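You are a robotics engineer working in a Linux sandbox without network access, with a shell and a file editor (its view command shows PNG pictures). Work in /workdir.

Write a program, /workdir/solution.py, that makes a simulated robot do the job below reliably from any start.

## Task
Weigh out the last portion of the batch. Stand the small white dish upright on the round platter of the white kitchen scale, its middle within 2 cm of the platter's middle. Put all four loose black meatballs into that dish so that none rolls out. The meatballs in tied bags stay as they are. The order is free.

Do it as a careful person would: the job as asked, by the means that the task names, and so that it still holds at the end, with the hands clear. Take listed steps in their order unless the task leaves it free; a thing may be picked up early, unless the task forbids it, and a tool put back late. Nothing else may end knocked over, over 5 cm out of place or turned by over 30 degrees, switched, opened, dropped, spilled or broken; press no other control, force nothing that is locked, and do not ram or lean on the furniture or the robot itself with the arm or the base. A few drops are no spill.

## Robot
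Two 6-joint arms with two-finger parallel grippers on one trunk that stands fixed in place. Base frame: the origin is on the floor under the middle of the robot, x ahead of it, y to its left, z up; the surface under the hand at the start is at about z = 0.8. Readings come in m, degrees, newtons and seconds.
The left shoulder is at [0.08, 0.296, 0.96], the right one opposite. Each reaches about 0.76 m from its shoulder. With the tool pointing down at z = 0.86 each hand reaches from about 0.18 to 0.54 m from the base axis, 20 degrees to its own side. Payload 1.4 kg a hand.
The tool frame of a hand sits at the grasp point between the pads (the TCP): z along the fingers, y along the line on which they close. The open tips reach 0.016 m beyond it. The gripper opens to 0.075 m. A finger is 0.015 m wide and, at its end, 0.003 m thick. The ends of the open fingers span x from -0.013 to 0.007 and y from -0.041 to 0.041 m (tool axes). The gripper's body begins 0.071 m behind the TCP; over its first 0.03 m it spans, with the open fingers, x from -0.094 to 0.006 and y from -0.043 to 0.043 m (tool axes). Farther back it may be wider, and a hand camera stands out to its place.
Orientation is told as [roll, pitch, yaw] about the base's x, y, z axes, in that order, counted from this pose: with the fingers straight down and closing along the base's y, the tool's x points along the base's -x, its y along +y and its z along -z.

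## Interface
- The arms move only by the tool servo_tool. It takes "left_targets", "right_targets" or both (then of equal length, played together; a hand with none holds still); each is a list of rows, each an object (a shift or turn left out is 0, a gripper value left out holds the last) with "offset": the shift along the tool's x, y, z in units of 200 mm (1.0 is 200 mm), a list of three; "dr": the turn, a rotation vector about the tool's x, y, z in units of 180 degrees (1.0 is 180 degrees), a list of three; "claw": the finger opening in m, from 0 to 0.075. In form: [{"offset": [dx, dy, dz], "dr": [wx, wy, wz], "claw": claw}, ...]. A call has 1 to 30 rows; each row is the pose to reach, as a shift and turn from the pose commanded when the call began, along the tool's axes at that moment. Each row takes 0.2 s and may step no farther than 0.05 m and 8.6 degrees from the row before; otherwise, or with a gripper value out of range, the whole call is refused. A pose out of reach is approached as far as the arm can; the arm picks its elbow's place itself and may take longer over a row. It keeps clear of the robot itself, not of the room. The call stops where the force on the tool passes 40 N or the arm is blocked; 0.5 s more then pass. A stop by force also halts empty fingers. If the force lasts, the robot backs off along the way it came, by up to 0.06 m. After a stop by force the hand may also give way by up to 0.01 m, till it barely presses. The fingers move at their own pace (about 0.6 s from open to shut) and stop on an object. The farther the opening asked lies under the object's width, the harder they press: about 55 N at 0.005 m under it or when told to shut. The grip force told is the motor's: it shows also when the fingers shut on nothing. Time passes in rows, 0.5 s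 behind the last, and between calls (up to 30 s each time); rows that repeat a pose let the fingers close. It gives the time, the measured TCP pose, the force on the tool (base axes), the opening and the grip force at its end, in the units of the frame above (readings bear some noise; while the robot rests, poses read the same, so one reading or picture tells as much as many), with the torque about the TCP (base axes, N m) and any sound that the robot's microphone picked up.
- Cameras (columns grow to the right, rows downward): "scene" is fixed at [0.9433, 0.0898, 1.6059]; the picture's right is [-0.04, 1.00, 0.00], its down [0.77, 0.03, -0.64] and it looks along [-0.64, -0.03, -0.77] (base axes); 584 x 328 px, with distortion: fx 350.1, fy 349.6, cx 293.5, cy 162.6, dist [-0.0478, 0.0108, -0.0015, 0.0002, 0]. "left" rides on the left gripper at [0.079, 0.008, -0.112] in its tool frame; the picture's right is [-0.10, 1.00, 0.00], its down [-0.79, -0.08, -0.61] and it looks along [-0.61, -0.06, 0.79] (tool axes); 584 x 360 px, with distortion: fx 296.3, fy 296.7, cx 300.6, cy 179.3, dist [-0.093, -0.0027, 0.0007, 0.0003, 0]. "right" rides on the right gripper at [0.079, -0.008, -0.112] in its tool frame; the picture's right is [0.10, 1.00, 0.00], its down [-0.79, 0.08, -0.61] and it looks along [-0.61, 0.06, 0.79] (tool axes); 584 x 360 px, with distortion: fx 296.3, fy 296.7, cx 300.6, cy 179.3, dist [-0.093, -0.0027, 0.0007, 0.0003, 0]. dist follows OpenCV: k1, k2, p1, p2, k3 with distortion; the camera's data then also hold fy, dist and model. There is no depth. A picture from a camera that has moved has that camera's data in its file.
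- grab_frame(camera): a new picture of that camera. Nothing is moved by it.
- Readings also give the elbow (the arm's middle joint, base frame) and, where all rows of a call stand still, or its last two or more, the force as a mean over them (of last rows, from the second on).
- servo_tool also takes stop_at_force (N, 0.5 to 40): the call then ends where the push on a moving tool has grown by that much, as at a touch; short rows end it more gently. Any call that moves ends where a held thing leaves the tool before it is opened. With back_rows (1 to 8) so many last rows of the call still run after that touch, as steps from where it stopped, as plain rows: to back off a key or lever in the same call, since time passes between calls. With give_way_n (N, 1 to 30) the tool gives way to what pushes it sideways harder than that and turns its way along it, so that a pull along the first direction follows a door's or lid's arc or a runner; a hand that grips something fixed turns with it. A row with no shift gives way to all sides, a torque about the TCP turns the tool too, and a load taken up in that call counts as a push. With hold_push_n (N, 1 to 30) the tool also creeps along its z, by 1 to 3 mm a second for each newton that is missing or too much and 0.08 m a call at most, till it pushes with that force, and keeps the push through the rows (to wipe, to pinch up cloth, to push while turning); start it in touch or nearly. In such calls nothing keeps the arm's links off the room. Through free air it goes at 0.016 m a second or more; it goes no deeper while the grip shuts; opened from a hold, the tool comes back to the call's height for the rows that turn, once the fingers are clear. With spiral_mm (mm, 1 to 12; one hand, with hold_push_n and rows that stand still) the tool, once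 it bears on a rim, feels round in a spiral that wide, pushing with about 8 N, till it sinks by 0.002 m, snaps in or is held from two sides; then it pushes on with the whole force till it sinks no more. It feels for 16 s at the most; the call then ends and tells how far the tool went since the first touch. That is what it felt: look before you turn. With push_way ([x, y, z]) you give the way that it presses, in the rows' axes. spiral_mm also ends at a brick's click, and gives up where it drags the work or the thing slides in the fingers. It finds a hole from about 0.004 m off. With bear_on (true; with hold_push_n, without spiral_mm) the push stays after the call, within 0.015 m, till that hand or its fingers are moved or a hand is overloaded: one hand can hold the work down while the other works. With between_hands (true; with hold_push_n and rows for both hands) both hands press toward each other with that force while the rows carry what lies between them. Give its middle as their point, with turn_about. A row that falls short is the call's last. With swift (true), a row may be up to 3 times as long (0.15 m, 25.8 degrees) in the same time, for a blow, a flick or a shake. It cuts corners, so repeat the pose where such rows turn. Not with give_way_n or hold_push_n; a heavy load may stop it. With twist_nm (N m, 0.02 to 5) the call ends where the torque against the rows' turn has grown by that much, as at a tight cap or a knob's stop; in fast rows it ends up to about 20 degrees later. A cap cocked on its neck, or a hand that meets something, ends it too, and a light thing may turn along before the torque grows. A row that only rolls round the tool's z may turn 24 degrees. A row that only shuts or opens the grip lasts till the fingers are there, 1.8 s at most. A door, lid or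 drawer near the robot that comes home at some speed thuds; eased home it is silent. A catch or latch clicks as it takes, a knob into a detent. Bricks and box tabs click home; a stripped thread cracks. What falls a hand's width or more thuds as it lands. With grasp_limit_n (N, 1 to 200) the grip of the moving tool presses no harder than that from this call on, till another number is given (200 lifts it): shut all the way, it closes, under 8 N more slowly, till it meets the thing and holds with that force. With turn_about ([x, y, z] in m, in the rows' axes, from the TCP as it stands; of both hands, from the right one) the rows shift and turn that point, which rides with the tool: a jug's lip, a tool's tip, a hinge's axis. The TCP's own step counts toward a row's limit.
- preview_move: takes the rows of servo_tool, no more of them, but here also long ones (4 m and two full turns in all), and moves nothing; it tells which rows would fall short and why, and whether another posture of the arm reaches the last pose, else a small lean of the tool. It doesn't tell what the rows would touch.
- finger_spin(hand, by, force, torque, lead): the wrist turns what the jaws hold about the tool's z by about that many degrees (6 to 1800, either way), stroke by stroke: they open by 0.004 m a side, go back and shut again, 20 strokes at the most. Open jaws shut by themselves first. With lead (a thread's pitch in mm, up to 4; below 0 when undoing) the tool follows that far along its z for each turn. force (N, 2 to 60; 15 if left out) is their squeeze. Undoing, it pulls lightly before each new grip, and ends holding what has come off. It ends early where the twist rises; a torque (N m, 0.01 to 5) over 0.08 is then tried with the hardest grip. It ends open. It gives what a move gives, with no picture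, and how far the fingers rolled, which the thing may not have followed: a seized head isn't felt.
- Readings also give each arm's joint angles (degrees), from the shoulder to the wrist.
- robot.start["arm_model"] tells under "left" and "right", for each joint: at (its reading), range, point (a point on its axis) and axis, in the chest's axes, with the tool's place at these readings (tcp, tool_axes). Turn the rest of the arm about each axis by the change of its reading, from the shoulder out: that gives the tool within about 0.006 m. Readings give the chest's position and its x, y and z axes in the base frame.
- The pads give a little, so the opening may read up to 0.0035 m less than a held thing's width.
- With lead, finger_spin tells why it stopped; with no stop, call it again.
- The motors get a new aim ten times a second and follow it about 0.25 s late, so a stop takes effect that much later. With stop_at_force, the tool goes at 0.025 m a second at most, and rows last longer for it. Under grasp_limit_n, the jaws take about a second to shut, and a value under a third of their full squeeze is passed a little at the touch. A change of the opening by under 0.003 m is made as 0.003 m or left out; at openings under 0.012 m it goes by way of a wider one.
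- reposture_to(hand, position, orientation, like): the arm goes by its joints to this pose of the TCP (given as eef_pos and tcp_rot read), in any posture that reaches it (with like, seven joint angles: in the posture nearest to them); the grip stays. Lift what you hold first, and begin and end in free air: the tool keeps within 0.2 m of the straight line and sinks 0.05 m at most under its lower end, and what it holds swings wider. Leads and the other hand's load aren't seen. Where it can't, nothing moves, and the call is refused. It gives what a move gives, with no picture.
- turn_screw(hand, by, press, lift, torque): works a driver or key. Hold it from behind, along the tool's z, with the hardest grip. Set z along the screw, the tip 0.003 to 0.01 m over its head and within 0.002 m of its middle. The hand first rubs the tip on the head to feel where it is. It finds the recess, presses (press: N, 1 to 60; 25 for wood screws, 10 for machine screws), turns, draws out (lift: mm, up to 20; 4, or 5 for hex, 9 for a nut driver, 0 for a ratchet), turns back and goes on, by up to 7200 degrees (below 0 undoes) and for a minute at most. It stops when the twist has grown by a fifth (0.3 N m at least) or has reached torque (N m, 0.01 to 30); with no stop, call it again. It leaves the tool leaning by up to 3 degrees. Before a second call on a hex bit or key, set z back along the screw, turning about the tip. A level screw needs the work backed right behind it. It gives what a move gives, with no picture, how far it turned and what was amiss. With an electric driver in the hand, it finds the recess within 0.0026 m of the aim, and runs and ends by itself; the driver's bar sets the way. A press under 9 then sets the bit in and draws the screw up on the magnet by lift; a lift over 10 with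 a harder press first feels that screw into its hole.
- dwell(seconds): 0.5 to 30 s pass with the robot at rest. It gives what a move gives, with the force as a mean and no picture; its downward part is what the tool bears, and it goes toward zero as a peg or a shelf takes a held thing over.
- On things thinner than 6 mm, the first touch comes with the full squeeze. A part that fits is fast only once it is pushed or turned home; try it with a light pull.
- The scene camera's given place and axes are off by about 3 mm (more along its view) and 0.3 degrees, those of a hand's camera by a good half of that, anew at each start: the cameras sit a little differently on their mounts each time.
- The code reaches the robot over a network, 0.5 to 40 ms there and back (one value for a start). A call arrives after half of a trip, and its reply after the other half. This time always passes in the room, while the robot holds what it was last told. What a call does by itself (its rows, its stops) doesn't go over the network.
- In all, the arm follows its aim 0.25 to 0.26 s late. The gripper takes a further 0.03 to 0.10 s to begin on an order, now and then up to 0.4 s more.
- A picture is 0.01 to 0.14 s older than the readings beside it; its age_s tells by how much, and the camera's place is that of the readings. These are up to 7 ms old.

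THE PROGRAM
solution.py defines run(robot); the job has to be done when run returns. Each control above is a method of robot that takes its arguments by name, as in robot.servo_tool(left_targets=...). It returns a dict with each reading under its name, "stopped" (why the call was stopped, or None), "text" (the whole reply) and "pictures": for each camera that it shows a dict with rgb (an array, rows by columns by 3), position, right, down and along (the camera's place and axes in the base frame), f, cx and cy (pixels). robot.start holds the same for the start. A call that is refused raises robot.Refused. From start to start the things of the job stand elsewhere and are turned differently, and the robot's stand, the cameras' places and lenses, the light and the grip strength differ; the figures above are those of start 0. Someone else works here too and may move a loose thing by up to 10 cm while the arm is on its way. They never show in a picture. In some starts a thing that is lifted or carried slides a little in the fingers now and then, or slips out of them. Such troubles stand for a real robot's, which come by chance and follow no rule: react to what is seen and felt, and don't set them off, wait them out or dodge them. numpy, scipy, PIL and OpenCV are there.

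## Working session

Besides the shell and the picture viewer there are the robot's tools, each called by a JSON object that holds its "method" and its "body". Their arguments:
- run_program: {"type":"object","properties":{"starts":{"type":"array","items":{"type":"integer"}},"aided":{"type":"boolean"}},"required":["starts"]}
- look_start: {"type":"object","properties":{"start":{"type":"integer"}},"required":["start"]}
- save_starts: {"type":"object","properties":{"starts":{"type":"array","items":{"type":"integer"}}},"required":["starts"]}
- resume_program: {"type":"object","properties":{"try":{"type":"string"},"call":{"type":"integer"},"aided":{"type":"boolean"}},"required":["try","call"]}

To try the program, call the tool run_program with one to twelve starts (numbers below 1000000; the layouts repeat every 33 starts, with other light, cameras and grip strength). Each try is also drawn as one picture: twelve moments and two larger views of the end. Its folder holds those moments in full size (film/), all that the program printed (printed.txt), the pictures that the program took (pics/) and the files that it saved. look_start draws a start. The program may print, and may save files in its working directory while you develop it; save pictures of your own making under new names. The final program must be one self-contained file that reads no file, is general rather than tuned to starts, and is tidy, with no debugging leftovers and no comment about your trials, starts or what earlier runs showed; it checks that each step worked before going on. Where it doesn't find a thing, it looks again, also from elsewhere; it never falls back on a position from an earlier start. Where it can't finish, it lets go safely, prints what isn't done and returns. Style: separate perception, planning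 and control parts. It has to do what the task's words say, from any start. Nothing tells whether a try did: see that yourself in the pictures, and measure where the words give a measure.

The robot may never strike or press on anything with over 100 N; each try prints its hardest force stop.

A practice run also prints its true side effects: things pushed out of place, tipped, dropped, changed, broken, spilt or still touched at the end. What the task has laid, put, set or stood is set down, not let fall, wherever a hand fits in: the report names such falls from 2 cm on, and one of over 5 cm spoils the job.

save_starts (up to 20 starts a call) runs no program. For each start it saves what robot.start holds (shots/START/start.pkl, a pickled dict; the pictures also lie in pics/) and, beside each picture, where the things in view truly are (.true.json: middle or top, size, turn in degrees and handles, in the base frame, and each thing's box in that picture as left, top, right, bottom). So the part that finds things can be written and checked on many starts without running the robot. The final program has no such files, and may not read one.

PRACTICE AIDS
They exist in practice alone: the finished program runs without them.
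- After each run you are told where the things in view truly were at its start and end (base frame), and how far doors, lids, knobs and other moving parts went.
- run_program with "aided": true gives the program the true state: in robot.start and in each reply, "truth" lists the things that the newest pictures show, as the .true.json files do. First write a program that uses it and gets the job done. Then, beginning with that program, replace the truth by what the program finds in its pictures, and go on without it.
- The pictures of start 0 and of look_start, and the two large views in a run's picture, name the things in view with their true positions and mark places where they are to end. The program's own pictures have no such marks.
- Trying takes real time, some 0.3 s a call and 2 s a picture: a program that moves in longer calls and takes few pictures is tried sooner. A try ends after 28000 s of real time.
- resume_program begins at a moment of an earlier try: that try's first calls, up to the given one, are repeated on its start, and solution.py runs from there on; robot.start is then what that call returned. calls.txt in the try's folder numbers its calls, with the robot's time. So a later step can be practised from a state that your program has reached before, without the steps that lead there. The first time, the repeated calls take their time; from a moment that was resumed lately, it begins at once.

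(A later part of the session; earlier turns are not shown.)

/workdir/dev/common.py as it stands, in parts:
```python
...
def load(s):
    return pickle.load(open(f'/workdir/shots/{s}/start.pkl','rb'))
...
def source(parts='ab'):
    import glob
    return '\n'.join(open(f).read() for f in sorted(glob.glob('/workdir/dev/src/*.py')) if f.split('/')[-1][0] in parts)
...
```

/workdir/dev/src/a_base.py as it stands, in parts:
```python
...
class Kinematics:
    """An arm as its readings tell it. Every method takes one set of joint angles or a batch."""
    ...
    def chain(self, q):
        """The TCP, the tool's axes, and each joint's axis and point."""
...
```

```bash
cd /workdir; wc -l solution.py dev/src/*; cut -c1-210 runs/006_start4/dbg.txt | grep -v "^  File\|^    " | head -190
```

```text
  1259 solution.py
   208 dev/src/a_base.py
   339 dev/src/b_perception.py
   148 dev/src/c_eyes.py
   196 dev/src/d_planning.py
    63 dev/src/e_control.py
   228 dev/src/f_job.py
  2441 total
   2.8   move right [ 270.1 -400.2 1000.4] miss [ 0.1 -0.2  0.4] dq [0.28, -0.06, -0.06, 0.01, 0.41, -0.11] F [3.9, -1.1, 2.0] open 0.0750
   2.8 == survey call 1
   4.7   move left [ 363.1  147.4 1021.6] miss [ 1.3 -1.8 -0.7] dq [0.07, 0.44, -0.42, -0.02, -0.19, 0.12] F [-5.6, 2.5, -2.8] open 0.0750
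   4.7 LOOK #0 scene arm [0. 0. 0.] 0.0deg d[365.9, 170.8, 800.0] d0.74 s0.78 t0.77 
   4.7 LOOK #1 left arm [-3.4 -6.6  2.8] 4.0deg d[1.0, 0.3, 0.1] f0.91 / d0.97 s0.88 t0.90 
   4.7   balls dish []
   4.7   balls tray [[584, 226, 814], [544, 169, 815], [570, 113, 814], [535, 228, 814]]
   4.7   balls dish []
   4.7   balls tray [[586, 224, 814], [540, 227, 815], [573, 113, 814], [546, 170, 814]]
   4.7 == take_dish call 4
   4.7   plan take_dish at [367.  171.1 800.1] off [-28.9 -29.8  28.5] tilt 22 lean 22 open 30 room 9.2 q [ 39.  31. 104.  48. 111.  -2.]
   7.8   claw 0.030 -> 0.0301 grip 0.1
   9.8   move left [328.4 134.6 882. ] miss [-0.2  0.  -2.4] dq [0.01, 0.06, 0.45, -0.6, -0.05, -0.08] F [0.1, -0.3, 1.9] open 0.0301
   9.8 LOOK #2 left arm [-0.2 -0.1 -0.7] 0.2deg d[-0.2, -0.0, 0.0] d0.80 t0.68 
   9.8   plan take_dish at [366.8 171.  800.1] off [-29.1 -29.9  28.3] tilt 22 lean 22 open 30 room 9.0 q [ 39.  31. 104.  48. 112.  -1.]
  11.1   move left [326.3 136.8 882.9] miss [-1.9  2.3 -1.9] dq [-0.01, 0.2, 0.41, 0.12, 0.1, -0.12] F [-0.3, 2.0, -0.1] open 0.0301
  12.8   move left [335.7 145.  851.6] miss [-0.   1.2 -2.5] dq [-0.09, 0.3, 0.27, -0.36, 0.08, -0.35] F [0.2, -1.0, 1.3] open 0.0301
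  12.8 LOOK #3 left arm [-0.1 -0.3 -0.5] 0.2deg d[-0.1, 0.1, 0.1] d0.84 t0.71 
  14.6   move left [341.  152.6 827.3] miss [-0.8  0.7 -2.2] dq [0.02, 0.18, 0.35, -0.4, -0.01, -0.26] F [-1.9, 1.3, 2.6] open 0.0301
  16.7   settle [ 2.7 -2.7  0.7] q [ 39.   30.8 104.1  47.9 111.5  -1.4] F [0.6, 0.0, -1.2]
  19.2   claw 0.000 -> 0.0039 grip 29.5
  20.7   move left [346.  146.8 861. ] miss [-0.9 -0.4 -0.8] dq [0.1, 0.04, 0.14, -0.08, -0.1, 0.0] F [0.5, 0.5, -2.3] open 0.0039
  20.7 LOOK #4 left arm [-1.1  1.1  0. ] 0.1deg d[3.6, -1.8, 6.5] d0.97 t0.73 
  20.7   in hand [-1.5 30.4 38.8] tilt [ 8.2 -8.4] foot [369.5 168.9 835.8]
  20.7 == set_dish_down call 16
  20.7   plan set_dish at [460.2 -80.8 838.2] off [-31.8  18.5  32.7] tilt 10 lean 10 open 22 room 14.6 q [ 49.  62.  37.  75.  93. -70.]
  25.0   move left [424.9 -41.1 884.1] miss [-2.4  2.4 -7. ] dq [-0.07, 0.6, 0.37, 0.28, -0.29, 0.0] F [-2.5, 2.5, -1.3] open 0.0039
  25.0 LOOK #5 left arm [ 0.4 -0.  -2.9] 0.5deg d[-1.8, 0.9, -2.8] d0.83 s0.75 
  25.0   in hand [-2.  28.1 38.2] tilt [0.4 4.2] foot [446.6 -69.  852.3]
  25.0   plan set_dish at [460.9 -81.3 838.4] off [-31.4  17.3  31.1] tilt 13 lean 13 open 22 room 12.4 q [ 50.  59.  43.  70.  96. -69.]
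  27.0   move left [437.9 -54.6 871.2] miss [ 0.8 -1.5  4.2] dq [-0.01, -0.2, -0.59, 0.22, -0.15, 0.1] F [-3.7, 4.6, 2.0] open 0.0039
  28.9   settle [ 2.8 -1.5  3. ] q [ 49.5  58.5  43.7  69.4  96.1 -69.4] F [-1.0, 1.4, 3.0]
  30.0   claw 0.022 -> 0.0219 grip 0.3
  32.6   move left [424.2 -45.3 907.8] miss [-2.7  4.4 -8. ] dq [-0.07, 0.82, 0.22, 0.92, 0.02, -0.25] F [1.4, -2.0, -1.4] open 0.0219
  32.6 == survey call 23
  36.0   move left [ 346.2  179.  1020. ] miss [-0.   0.7  0.9] dq [0.39, 0.58, -0.9, 0.93, 0.99, 0.19] F [2.6, -1.5, 1.5] open 0.0219
  37.3   claw 0.075 -> 0.0750 grip 0.0
  37.3 LOOK #6 scene arm [ 0.2 -0.1  0. ] 0.0deg d[-1.5, 0.2, 0.0] d0.91 s0.77 t0.82 
  37.3 LOOK #7 left arm [-0.9 -1.5  1.1] 0.5deg d[1.1, 0.1, 0.7] f0.24 / d0.86 s0.74 t0.79 
  37.3   balls dish []
  37.3   balls tray [[584, 226, 814], [543, 170, 814], [571, 115, 815], [534, 229, 814]]
  37.3   balls dish []
  37.3   balls tray [[544, 169, 814], [586, 225, 814], [539, 227, 814], [573, 114, 814]]
  37.3 == take_ball call 27
  37.3   plan take_ball at [583.7 226.4 814.5] off [-4.2  2.2  7.9] tilt 18 lean 0 open 44 room 7.2 q [  7.  67.  37.  64.  83. -20.]
  40.3   claw 0.044 -> 0.0451 grip 0.0
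  43.3   move left [566.5 237.5 881.1] miss [ 1.3 -0.6 -1.4] dq [0.07, 0.63, -0.88, 0.22, 0.22, 0.62] F [5.1, -0.4, 1.6] open 0.0451
  43.3 LOOK #8 left arm [-0.9 -2.2  0.6] 0.2deg b[0.3, 0.5, -0.0] b1.00 t0.68 
  43.3   plan take_ball at [584.  226.8 814.5] off [-4.2  2.1  7.9] tilt 18 lean 0 open 44 room 7.2 q [  7.  67.  37.  63.  83. -20.]
  44.7   move left [564.7 240.6 877. ] miss [-1.7 -0.  -4.9] dq [0.01, 0.24, 0.64, -0.28, 0.08, 0.47] F [2.6, -0.7, 1.7] open 0.0451
  46.8   move left [576.5 237.  840.4] miss [-0.6  1.7 -4.4] dq [-0.16, 0.43, 0.13, -0.11, -0.05, -0.49] F [6.4, -0.8, 0.5] open 0.0451
  46.8 LOOK #9 left arm [-0.3  2.  -1. ] 0.3deg b[0.0, 0.1, 0.0] b1.00 t0.73 
  48.6   move left [581.7 230.5 817.4] miss [-3.1  0.9 -3.7] dq [-0.01, 0.12, 0.56, 0.14, 0.04, -0.35] F [-2.6, 0.3, 0.7] open 0.0451
  50.8   settle [1.8 1.9 1. ] q [  6.8  67.4  35.3  64.   83.  -19.8] F [-3.8, -0.1, -1.0]
  53.1   claw 0.000 -> 0.0201 grip 4.3
  55.5   move left [589.4 230.3 888.7] miss [ 1.9 -0.2  5.1] dq [0.01, 0.37, -1.82, 0.95, 0.03, -0.0] F [3.4, 0.1, -0.6] open 0.0201
  55.5 == serve_ball call 38
  55.5   plan serve_ball at [460.3 -81.2 839.1] off [-12.3  17.6  29.7] tilt 25 lean 0 open 29 room 4.1 q [ 41.  54.  51.  54.  82. -15.]
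  60.4   move left [438.2 -28.5 932.6] miss [ 0.5 -1.5 -0.6] dq [0.13, -0.31, 0.75, -0.99, 0.16, 0.24] F [5.0, -4.7, 1.2] open 0.0201
  60.4 LOOK #10 left arm [ 0.8  1.3 -1.1] 0.1deg d[-0.2, -0.5, 0.0] d0.61 s0.79 
  60.4   balls dish [[471, -108, 871], [432, -87, 871]]
  60.4   plan serve_ball at [460.1 -81.7 839.1] off [-2.3 21.3 29.3] tilt 30 lean 0 open 29 room 3.8 q [ 37.  58.  45.  61.  67. -46.]
  63.0   move left [463.4 -38.4 909.8] miss [0.4 0.7 0.3] dq [-0.01, 0.38, -0.85, 0.66, 0.24, -0.09] F [-4.9, 1.9, -1.2] open 0.0201
  65.5   move left [464.  -53.4 865.7] miss [ 0.3 -0.8 -1. ] dq [-0.0, 0.21, -0.16, -0.1, -0.16, -0.01] F [-2.4, 1.8, 1.0] open 0.0201
  67.6   settle [ 0.2  0.5 -0.5] q [ 37.2  57.8  45.1  60.6  66.8 -46.4] F [-1.6, 0.7, -0.8]
  68.7   claw 0.029 -> 0.0291 grip 0.1
  71.0   move left [463.7 -39.7 916.9] miss [ 0.8 -0.7  7.4] dq [0.09, -0.62, -0.45, 0.26, 0.24, -0.09] F [5.3, -4.2, 0.9] open 0.0291
  71.0 == survey call 46
  73.8   move left [ 344.9  177.8 1020. ] miss [-2.6 -0.4  0.5] dq [0.15, -0.87, 0.91, -0.46, -0.14, 0.24] F [5.0, -2.6, 3.1] open 0.0291
  75.1   claw 0.075 -> 0.0750 grip 0.0
  75.1 LOOK #11 scene arm [-0. -0.  0.] 0.0deg d[-0.1, -0.1, 0.0] d0.79 s0.79 t0.84 
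  75.1 LOOK #12 left arm [ 0.2 -1.3  1. ] 0.4deg d[0.2, -0.0, 0.2] f0.21 / d0.75 s0.68 t0.80 
  75.1   balls dish [[454, -72, 854], [477, -62, 864]]
  75.1   balls tray [[544, 170, 815], [570, 113, 814], [535, 229, 814]]
  75.1   balls dish [[464, -81, 854], [452, -57, 863]]
  75.1   balls tray [[544, 169, 814], [539, 227, 814], [573, 114, 814]]
  75.1 == take_ball call 50
  75.1   plan take_ball at [544.2 170.3 814.5] off [-3.9  1.7  8.2] tilt 15 lean 0 open 44 room 7.2 q [ 14.  59.  51.  59.  87. -10.]
  78.6   claw 0.044 -> 0.0451 grip 0.0
  81.2   move left [528.3 181.4 884.5] miss [-0.7 -0.6  0.6] dq [-0.01, -0.39, 0.59, -0.34, -0.25, 0.15] F [-3.9, 1.2, -0.7] open 0.0451
  81.2 LOOK #13 left arm [-0.4 -0.8  0.5] 0.5deg d[0.6, 0.1, -0.1] b[-2.0, -0.7, -0.1] b0.91 d0.95 t0.73 
  81.2   plan take_ball at [542.2 169.6 814.4] off [-3.7  0.9  8.4] tilt 12 lean 0 open 44 room 7.8 q [14. 63. 43. 65. 90. -0.]
  83.1   move left [530.3 178.2 886.9] miss [0.2 0.4 2.6] dq [-0.11, -1.16, 1.58, -1.06, -0.15, 0.03] F [0.1, 0.2, 1.1] open 0.0451
  85.0   move left [539.8 174.6 849.5] miss [ 2.  -1.2  2.3] dq [0.09, -0.21, -0.13, -0.31, 0.05, 0.03] F [-1.5, -0.6, 0.5] open 0.0451
  85.0 LOOK #14 left arm [ 0.7  1.3 -0.3] 0.2deg b[0.0, -0.0, -0.0] b0.96 t0.86 
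  86.8   move left [543.5 172.7 823.5] miss [ 1.4 -0.5  0.7] dq [0.02, -0.33, 0.47, -0.65, 0.02, 0.05] F [1.2, -0.3, 1.1] open 0.0451
  88.7   settle [-1.2  1.2 -3.4] q [14.5 63.5 43.5 65.2 89.7  0.2] F [5.2, -1.3, -1.3]
  91.2   claw 0.000 -> 0.0189 grip 6.2
  93.4   move left [542.3 174.7 885.9] miss [0.3 0.5 4.3] dq [-0.1, -0.31, -0.39, 0.4, -0.1, -0.0] F [2.6, -1.0, -0.1] open 0.0190
  93.4 == serve_ball call 61
  93.4   plan serve_ball at [460.8 -81.6 839.3] off [  1.1 -11.5  28.7] tilt 30 lean 0 open 28 room 3.5 q [43. 57. 48. 49. 90.  1.]
  98.2   move left [439.8 -58.9 925.8] miss [-0.7 -1.  -2.1] dq [0.02, 0.14, 0.23, -0.28, -0.4, -0.1] F [1.4, -1.9, -0.6] open 0.0189
  98.2 LOOK #15 left arm [ 0.1  1.6 -1. ] 0.1deg d[-0.0, -0.3, -0.0] d0.95 s0.89 
  98.2   balls dish [[464, -74, 854], [445, -58, 873]]
  98.2   plan serve_ball at [460.8 -81.9 839.3] off [ -2.3 -10.9  25. ] tilt 35 lean 0 open 28 room 2.7 q [ 39.  60.  43.  55.  64. -43.]
 101.6   move left [464.3 -69.7 906.1] miss [0.7 0.1 2.5] dq [0.12, 0.73, -2.08, 1.46, 0.61, 0.18] F [-1.2, -0.4, 1.5] open 0.0189
 103.7   move left [464.8 -85.2 861.8] miss [0.4 0.4 0.3] dq [-0.21, 0.09, -0.15, 0.06, -0.44, 0.34] F [1.7, -0.9, 3.0] open 0.0189
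 103.7   settle [0.4 0.4 0.3] q [ 38.8  60.1  43.1  55.5  63.9 -42.6] F [1.7, -0.9, 3.0]
 104.7   claw 0.028 -> 0.0279 grip 0.0
 107.2   move left [462.3 -68.9 900.6] miss [-1.3  0.8 -3. ] dq [0.02, 0.73, -0.88, 0.96, 0.01, -0.12] F [-7.8, 5.7, -3.4] open 0.0279
 107.2 == survey call 67
 110.4   move left [ 345.7  178.1 1020.1] miss [-1.3  0.2  0.9] dq [-0.13, -0.18, -0.0, 0.28, -0.43, -0.27] F [4.3, -1.6, 2.7] open 0.0279
 111.6   claw 0.075 -> 0.0745 grip 0.0
 111.6 LOOK #16 scene arm [-0. -0. -0.] 0.0deg d[-0.1, 0.0, 0.1] d0.68 s0.79 t0.86 
 111.6 LOOK #17 left arm [ 0.6 -1.7  0.6] 0.5deg d[0.1, -0.2, 0.1] d0.93 s0.64 t0.77 
 111.6   balls dish [[456, -99, 854], [454, -71, 854], [481, -62, 871], [443, -59, 872], [470, -108, 869]]
 111.6   balls tray [[572, 115, 814], [535, 230, 814]]
 111.6   balls dish [[461, -87, 854], [449, -56, 872], [458, -65, 854], [457, -105, 860]]
 111.6   balls tray [[539, 228, 814], [573, 114, 814]]
 111.6 == take_ball call 71
 111.6   plan take_ball at [571.6 114.7 814.5] off [-1.3  6.8  6.1] tilt 36 lean 0 open 44 room 5.8 q [ 13.  65.  42.  60.  57. -62.]
 116.7   claw 0.044 -> 0.0445 grip 0.0
 119.5   move left [570.6 167.3 884.3] miss [5.3 0.7 2.6] dq [-0.07, 0.55, -1.63, 0.1, 0.26, -0.28] F [5.0, 0.1, 2.7] open 0.0445
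 119.5 LOOK #18 left arm [ 0.1 -1.9  1.7] 0.2deg d[0.2, -0.4, 0.2] b[-1.1, 2.7, -0.4] b0.87 d0.83 s0.78 t0.41 / b0.87 d0.87 s0.78 MISSED {'tray'}
 119.5   plan take_ball at [570.5 117.4 814.1] off [-2.1  5.5  7.1] tilt 27 lean 0 open 44 room 6.0 q [ 15.  66.  40.  62.  68. -51.]
 122.4   move left [558.8 156.5 875.7] miss [-1.2  0.2 -4.6] dq [-0.1, 0.48, 0.12, 0.05, -0.33, -0.12] F [1.9, 0.2, -0.5] open 0.0445
 124.8   move left [569.4 138.9 844.8] miss [ 2.5 -0.1  1.8] dq [-0.01, 0.33, -1.03, 0.32, 0.12, -0.21] F [-2.3, 0.5, 0.1] open 0.0445
 124.8 LOOK #19 left arm [-1.   0.2 -0.4] 0.2deg d[0.1, 0.1, 0.1] b0.47 d0.96 s0.71 t0.38 / b0.44 d0.96 s0.76 / d0.87 s0.76 MISSED {'ball', 'tray'}
 124.8 SETBACK the ball is not where it was
 124.8 == back_off call 77
 127.0   claw 0.036 -> 0.0345 grip 0.0
 129.4   move left [569.8 139.  904.7] miss [-0.7  0.9 -1.7] dq [-0.03, 0.76, -1.19, 1.02, 0.12, -0.0] F [1.1, -0.1, -0.2] open 0.0345
 129.4 == survey call 79
 132.2   move left [ 353.9  171.  1022.3] miss [-2.4  2.1  2.3] dq [-0.19, -0.4, -0.01, 0.63, -0.09, -0.2] F [5.6, -1.2, 3.3] open 0.0345
 133.3   claw 0.075 -> 0.0745 grip 0.0
 133.3 LOOK #20 scene arm [-0.  0.  0.] 0.0deg d[-0.1, 0.0, 0.0] d0.70 s0.79 t0.87 
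 133.3 LOOK #21 left arm [1.3 0.6 0.1] 0.3deg d[0.0, -0.1, 0.0] d0.82 s0.69 t0.78 
 133.3   balls dish [[455, -71, 854], [457, -99, 855], [482, -63, 872], [444, -60, 873], [470, -108, 869]]
 133.3   balls tray [[572, 113, 814], [536, 229, 814]]
 133.3   balls dish [[460, -87, 854], [458, -66, 854], [439, -64, 872]]
 133.3   balls tray [[539, 227, 814], [573, 113, 814]]
 133.3 == take_ball call 83
 133.3   plan take_ball at [571.8 113.5 814.5] off [-1.3  6.8  6.1] tilt 36 lean 0 open 44 room 5.8 q [ 13.  65.  42.  60.  57. -62.]
 138.7   claw 0.044 -> 0.0435 grip 0.0
 141.4   move left [567.9 166.4 886.6] miss [ 2.5 -0.   6.1] dq [0.06, -0.52, -0.39, -0.14, 0.35, 0.34] F [0.1, -0.6, 1.5] open 0.0435
 141.4 LOOK #22 left arm [-1.5  0.5 -0.3] 0.3deg d[-0.2, -0.2, 0.1] b[1.1, 1.0, -0.1] b0.91 d0.82 s0.79 t0.43 / b0.91 d0.86 s0.83 MISSED {'tray'}
 141.4   plan take_ball at [573.  114.5 814.4] off [-1.3  6.8  6.1] tilt 36 lean 0 open 44 room 5.8 q [ 13.  66.  41.  61.  57. -62.]
 144.2   move left [569.5 166.2 883.4] miss [ 1.4 -0.7  2.8] dq [0.16, -0.18, -0.32, -0.0, 0.31, -0.3] F [-9.8, 0.7, -1.0] open 0.0435
 146.3   move left [573.5 139.8 846.2] miss [ 0.3 -1.4  3.1] dq [-0.02, -0.75, 0.93, -0.7, -0.54, -0.14] F [-0.1, 0.0, 1.9] open 0.0435
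 146.3 LOOK #23 left arm [ 2.1 -0.4 -0.8] 0.3deg b[0.3, 0.4, -0.0] b0.78 s0.59 t0.53 
 148.2   move left [572.5 125.3 815.4] miss [-2.3  0.6 -3.4] dq [-0.17, 0.44, -0.03, 0.41, -0.59, -0.35] F [-1.8, 0.9, 1.1] open 0.0435
 150.3   settle [-0.8  1.2 -2.6] q [ 12.6  64.9  43.8  59.2  57.1 -62.2] F [-1.9, -0.2, -2.3]
 152.2   claw 0.000 -> 0.0235 grip 12.1
 154.4   move left [574.  125.9 876.9] miss [-0.5  0.1 -0.6] dq [0.06, -0.54, 1.15, -0.71, 0.21, 0.0] F [0.4, -0.2, -1.3] open 0.0223
 154.4 == serve_ball call 94
 154.4   plan serve_ball at [460.8 -82.7 839.9] off [16.9 -1.  33.3] tilt 29 lean 15 open 31 room -1.0 q [ 45.  62.  38.  56.  97. -18.]
 159.0   move left [451.4 -56.7 933.9] miss [-0.  -1.3 -0.8] dq [0.16, 0.04, 0.17, -0.35, 0.16, -0.15] F [2.8, -3.3, 1.0] open 0.0223
 159.0 LOOK #24 left arm [-0.8 -0.2 -0.3] 0.3deg d[-0.0, -0.1, -0.0] d0.90 s0.70 
 159.0   balls dish [[462, -74, 854], [460, -104, 857], [445, -59, 873], [433, -77, 873], [440, -90, 858]]
 159.0   plan serve_ball at [460.7 -82.8 839.8] off [15.7 -2.8 30.2] tilt 29 lean -15 open 31 room 1.4 q [39. 58. 46. 50. 88. 30.]
 163.0   move left [474.9 -69.  912.4] miss [ 3.4 -2.1  3.5] dq [0.15, 0.49, -1.55, 0.31, 0.66, -0.09] F [-5.0, 3.1, -1.2] open 0.0223
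 165.2   move left [482.8 -75.6 867.5] miss [1.1 0.1 1.5] dq [-0.11, 0.03, -0.34, 0.15, -0.07, 0.15] F [-4.6, 3.2, 0.7] open 0.0223
 167.3   settle [ 1.1 -1.3  0. ] q [38.9 57.9 46.3 50.  88.  30.1] F [-0.2, -0.6, -1.2]
 168.4   claw 0.031 -> 0.0313 grip 0.0
 170.6   move left [470.9 -66.2 905. ] miss [-0.7  0.7 -3.9] dq [-0.05, 0.09, 0.65, -0.39, -0.14, -0.09] F [1.8, -2.7, -1.0] open 0.0313
 170.6 == survey call 102
 173.6   move left [ 349.3  162.5 1021.2] miss [-1.5 -0.7  0.2] dq [0.3, 0.04, -0.09, 0.32, 0.25, 0.44] F [3.5, -2.7, 1.9] open 0.0313
 174.7   claw 0.075 -> 0.0746 grip 0.2
 174.7 LOOK #25 scene arm [-0.1 -0.  -0. ] 0.0deg d[-0.1, 0.0, 0.1] d0.95 s0.80 t0.85 
 174.7 LOOK #26 left arm [-0.  -0.4  1. ] 0.4deg  f0.64 / s0.87 t0.88 
 174.7   balls dish [[455, -70, 854], [480, -62, 872], [470, -90, 854], [449, -97, 855], [447, -58, 871], [489, -83, 870], [471, -109, 870]]
 174.7   balls tray [[537, 228, 814]]
 174.7   balls dish [[441, -99, 864]]
 174.7   balls tray [[540, 226, 814]]
 174.7 == take_ball call 106
 174.7   plan take_ball at [536.6 228.3 814.5] off [-3.4  0.5  8.6] tilt 9 lean 0 open 44 room 6.3 q [ 8. 62. 46. 67. 89. -0.]
 178.3   claw 0.044 -> 0.0449 grip 0.1
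 180.9   move left [532.8 233.4 890.1] miss [6.2 0.5 4.8] dq [-0.09, 1.08, -3.24, 1.06, 0.24, 0.08] F [4.0, -1.0, 2.1] open 0.0449
 180.9 LOOK #27 left arm [ 0.8 -0.9  0.6] 0.0deg b[-0.8, -0.9, -0.1] b1.00 t0.75 
 180.9   plan take_ball at [535.8 227.4 814.4] off [-3.4  0.5  8.6] tilt 9 lean 0 open 44 room 5.6 q [ 8. 61. 48. 66. 89. -0.]
 182.7   move left [519.5 235.1 870.4] miss [ -5.6   2.3 -14.3] dq [-0.13, 0.39, 2.71, -1.27, 0.12, -0.07] F [-8.8, 0.6, -3.0] open 0.0449
 184.7   move left [530.5 232.  841.5] miss [-0.3  0.  -6.1] dq [-0.03, 0.84, -0.16, -0.16, -0.18, -0.27] F [-5.8, -0.6, 0.5] open 0.0449
 184.7 LOOK #28 left arm [-0.5  0.9 -0.8] 0.1deg b[-0.1, -0.0, -0.0] b1.00 t0.80 
 186.4   move left [536.  230.3 818.9] miss [ 0.9 -0.2 -4.7] dq [-0.0, 0.98, -0.79, 0.09, -0.09, -0.15] F [-1.5, -0.1, 1.3] open 0.0449
 188.5   settle [ 1.4 -0.5  2.2] q [ 8.1 61.  47.  66.5 89.3 -0.1] F [3.9, -0.2, -0.9]
 190.9   claw 0.000 -> 0.0197 grip 5.1
 193.3   move left [536.4 231.2 877.4] miss [ -0.4   0.9 -11. ] dq [-0.1, 1.93, -1.12, 0.39, 0.0, -0.0] F [12.1, -2.3, 1.2] open 0.0199
 193.3 == serve_ball call 117
 193.3   plan serve_ball at [460.8 -82.6 839.9] off [-26.8   4.6  49.2] tilt 25 lean 0 open 29 room 4.7 q [45. 53. 48. 58. 96. 16.]
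 198.3   move left [411.1 -52.2 948.3] miss [-0.6 -0.8 -5.2] dq [-0.03, 0.37, 0.46, -0.42, -0.44, -0.06] F [5.2, -5.2, 2.5] open 0.0199
 198.3 LOOK #29 left arm [-0.   0.7 -0.9] 0.3deg d[0.1, -0.1, 0.0] d0.91 s0.82 t0.57 
 198.3   balls dish [[448, -100, 858], [464, -71, 854], [433, -89, 873], [485, -91, 862], [443, -63, 866]]
 198.3   plan serve_ball at [460.9 -82.7 840. ] off [ 8.2 -8.9 34.9] tilt 30 lean 0 open 29 room 4.0 q [44. 59. 42. 53. 97. 14.]
 200.6   move left [463.2 -75.8 910.9] miss [ 0.5 -1.  -3. ] dq [0.02, 0.09, 0.53, -0.73, -0.11, -0.23] F [-3.1, 2.3, 0.1] open 0.0199
 202.8   move left [480.4 -86.6 885.5] miss [ 5.3 -5.3 14.3] dq [0.15, -0.82, -1.0, -0.62, 0.39, -0.25] F [-0.5, 1.3, 3.2] open 0.0197
 205.0   settle [ 6.4 -6.4 10.2] q [43.7 58.4 41.9 51.5 97.5 14.3] F [-2.5, 2.1, 5.3]
 205.0 SETBACK something is in the way of the fingers
 205.0 == back_off call 123
 206.2   claw 0.036 -> 0.0359 grip 0.2
 208.1 SETBACK the arm stopped short: None
```

View /workdir/runs/006_start4/film.png

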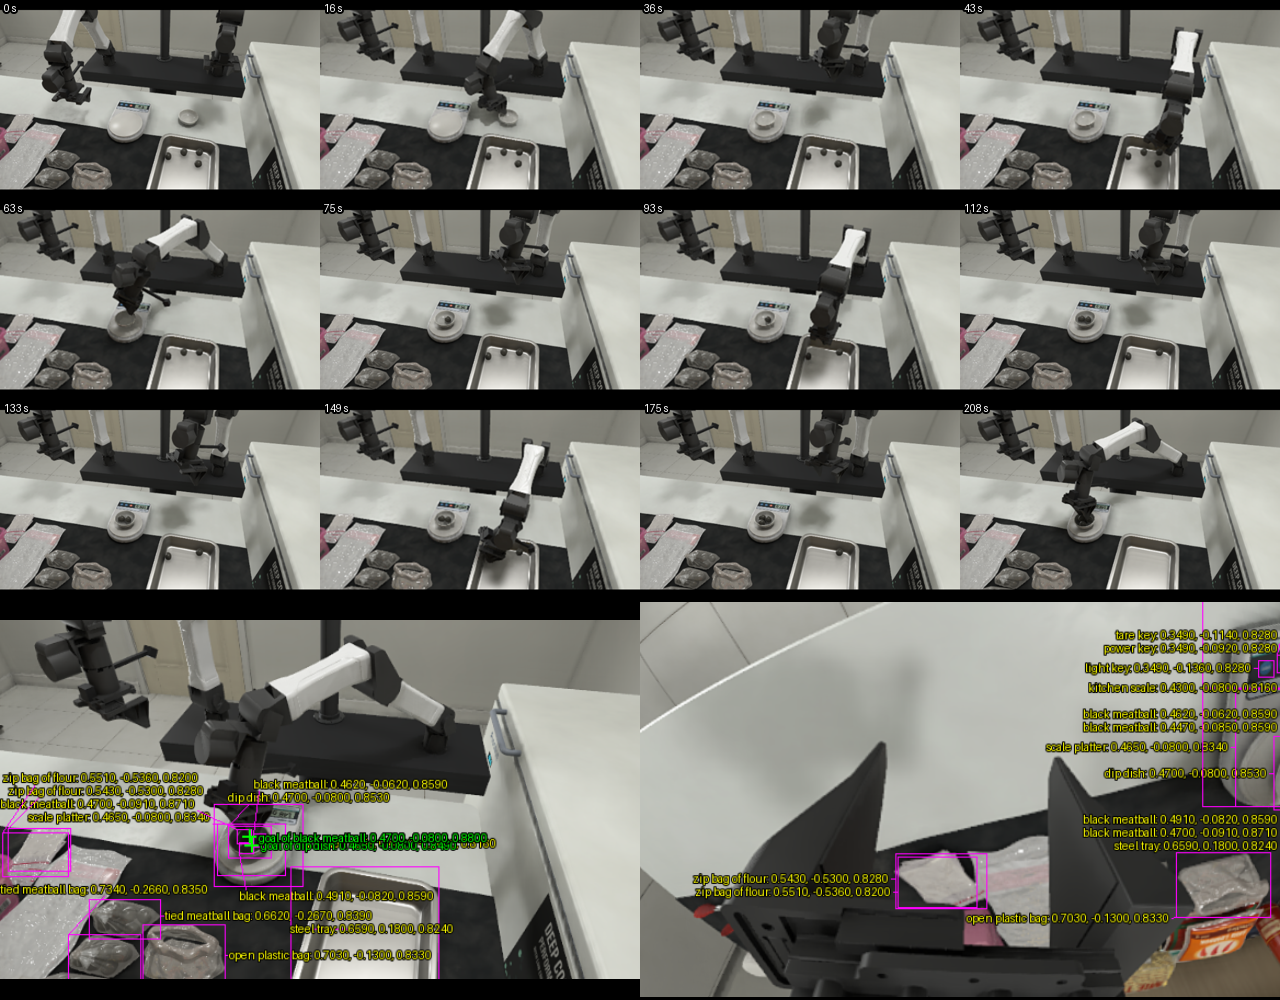

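```bash
cd /workdir/dev; cat > /tmp/a.py <<'E'
import sys,time; sys.path.insert(0,'/workdir/dev')
from common import *
exec(source('a'))
np.set_printoptions(precision=2,suppress=True,linewidth=190)
for s in (4,6,8,11):
    K=Kinematics(load(s),'left'); J=pickle.load(open(f'/workdir/runs/005_start{s}/joints.pkl','rb')); A=[];b=[];W=[]
    for q0,q,qm,r in J:
        p,R,ax,pt=K.chain(q); S=np.vstack([np.cross(ax,np.array([.32,.23,1.02])-pt).T*1e3*np.pi/180,ax.T])
        A.append(np.hstack([np.linalg.inv(S),-np.diag(np.sign(q-q0)),np.eye(6)])); b.append(qm-q); W.append(abs(q-q0)>2.5)
    A=np.array(A);b=np.array(b);W=np.array(W)
    pri=np.r_[[2]*3,[.5]*3,[1]*6,[.3]*6]
    x=np.linalg.solve(A[W].T@A[W]/.01+np.diag(1/pri**2),A[W].T@b[W]/.01); r=(b-A@x)*W
    print(s,'off',x[:6],'play',x[6:12],'bias',x[12:],'rms',np.sqrt((r**2).sum(0)/np.maximum(W.sum(0),1)))
    if s==4:
        for (q0,q,qm,_),e in zip(J,r): print((q-q0).round(0),qm-q,e)
E
python3 /tmp/a.py
```

```text
4 off [-0.17 -0.49  0.84 -0.21  0.08  0.01] play [0.11 0.71 0.3  0.1  0.26 0.35] bias [ 0.05 -0.    0.36 -0.22  0.27 -0.03] rms [0.07 0.26 0.48 0.29 0.02 0.09]
[ 25.  28. -37.   1.  -0.  -7.] [ 0.01 -0.38  0.21  0.27 -0.19  0.42] [ 0.1   0.23 -0.01  0.   -0.    0.09]
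[ -9. -16.  46. -32.  -0.  -0.] [ 0.17  0.42 -0.19 -0.03 -0.09  0.02] [-0.03 -0.25 -0.07 -0.12 -0.   -0.  ]
[-2.  5. -0. -3. -5. 43.] [ 0.16 -0.36  0.11 -0.02  0.34 -0.28] [-0.    0.4  -0.   -0.1   0.03  0.  ]
[ -1.  28. -61.  28.   5. -43.] [ 0.23 -0.73  0.47  0.06 -0.19  0.32] [ 0.   -0.16  0.26  0.05  0.01 -0.07]
[ -5.   0.   9. -16.  -0.   0.] [ 0.14 -0.63 -0.45  0.38  0.01  0.12] [-0.04  0.   -0.26  0.28 -0.    0.  ]
[ -0.  -4.  15. -16.  -0.   0.] [ 0.19  0.6   0.16 -0.06  0.01  0.22] [-0.   -0.09  0.25 -0.13 -0.    0.  ]
[  5.  10. -24.  12.  -0.   0.] [-0.05 -0.71  0.63 -0.12  0.01  0.01] [-0.   -0.08  0.32 -0.08 -0.    0.  ]
[-2.  4.  1. -1.  0. -0.] [ 0.21 -0.35 -0.67  0.62  0.01  0.01] [ 0.    0.32 -0.    0.    0.   -0.  ]
[-10. -15.  19.   1.   0.  -0.] [ 0.08  1.03 -0.77 -0.15  0.11  0.12] [-0.1   0.31 -0.68 -0.    0.   -0.  ]
[ -0.  -3.  13. -14.  -0.   0.] [ 0.07  0.86 -0.49  0.34  0.01  0.12] [-0.    0.17 -0.46  0.29 -0.    0.  ]
[ -0.  14. -32.  18.   0.   0.] [ 0.24 -1.07  0.81 -0.33  0.01  0.12] [ 0.   -0.42  0.36 -0.23  0.    0.  ]
[-0.  1.  7. -8.  0.  0.] [ 0.31 -1.49  0.66 -0.27  0.01  0.12] [ 0.   -0.    0.73 -0.33  0.    0.  ]
[ 14.   1. -10.  21.   1. -65.] [-0.01  0.13 -0.68  0.41 -0.09  0.52] [ 0.04  0.   -0.91  0.4   0.    0.12]
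[16. -6.  0.  1. -1. 65.] [-0.08  0.66  0.65 -0.31 -0.09 -0.29] [-0.01 -0.25  0.   -0.   -0.    0.02]
[  5.   6.   0. -17.  -0.   0.] [-0.06 -0.38  0.11  0.87  0.01  0.01] [-0.02  0.16  0.    0.55 -0.    0.  ]
[ 0.  3.  2. -2.  0. -0.] [-0.06 -1.04  0.34 -0.2   0.01  0.01] [-0.   -0.45  0.   -0.    0.   -0.  ]
[  5. -17.  25.  -3.   2. -75.] [-0.14  0.64  0.18 -0.3  -0.3   0.23] [-0.1  -0.06  0.5  -0.47 -0.   -0.19]
[-11.   0.  -0.   0.  -4. 150.] [ 0.28  0.64  0.18 -0.1   0.32 -0.29] [ 0.08  0.   -0.   -0.   -0.01 -0.03]
[ -7. -12.   2.  20.   2. -75.] [ 0.25  0.92 -0.2  -0.21  0.01  0.42] [ 0.09  0.17  0.   -0.15  0.    0.05]
6 off [ 1.18 -0.28 -2.27  0.14 -0.21  0.01] play [0.13 1.   0.26 0.22 0.17 0.33] bias [-0.01 -0.17  0.06  0.26 -0.11  0.03] rms [0.05 0.36 0.27 0.67 0.08 0.1 ]
8 off [ 0.36 -0.84 -2.83 -0.28 -0.09  0.12] play [0.13 0.77 0.27 0.15 0.24 0.32] bias [ 0.03 -0.09 -0.23  0.5   0.08 -0.13] rms [0.08 0.17 0.38 0.26 0.22 0.08]
11 off [-0.82  1.11  0.05  0.24 -0.03 -0.1 ] play [0.2  0.73 0.45 0.35 0.25 0.37] bias [-0.05  0.25 -0.43  0.11 -0.25  0.2 ] rms [0.12 0.29 0.59 0.32 0.02 0.12]
```

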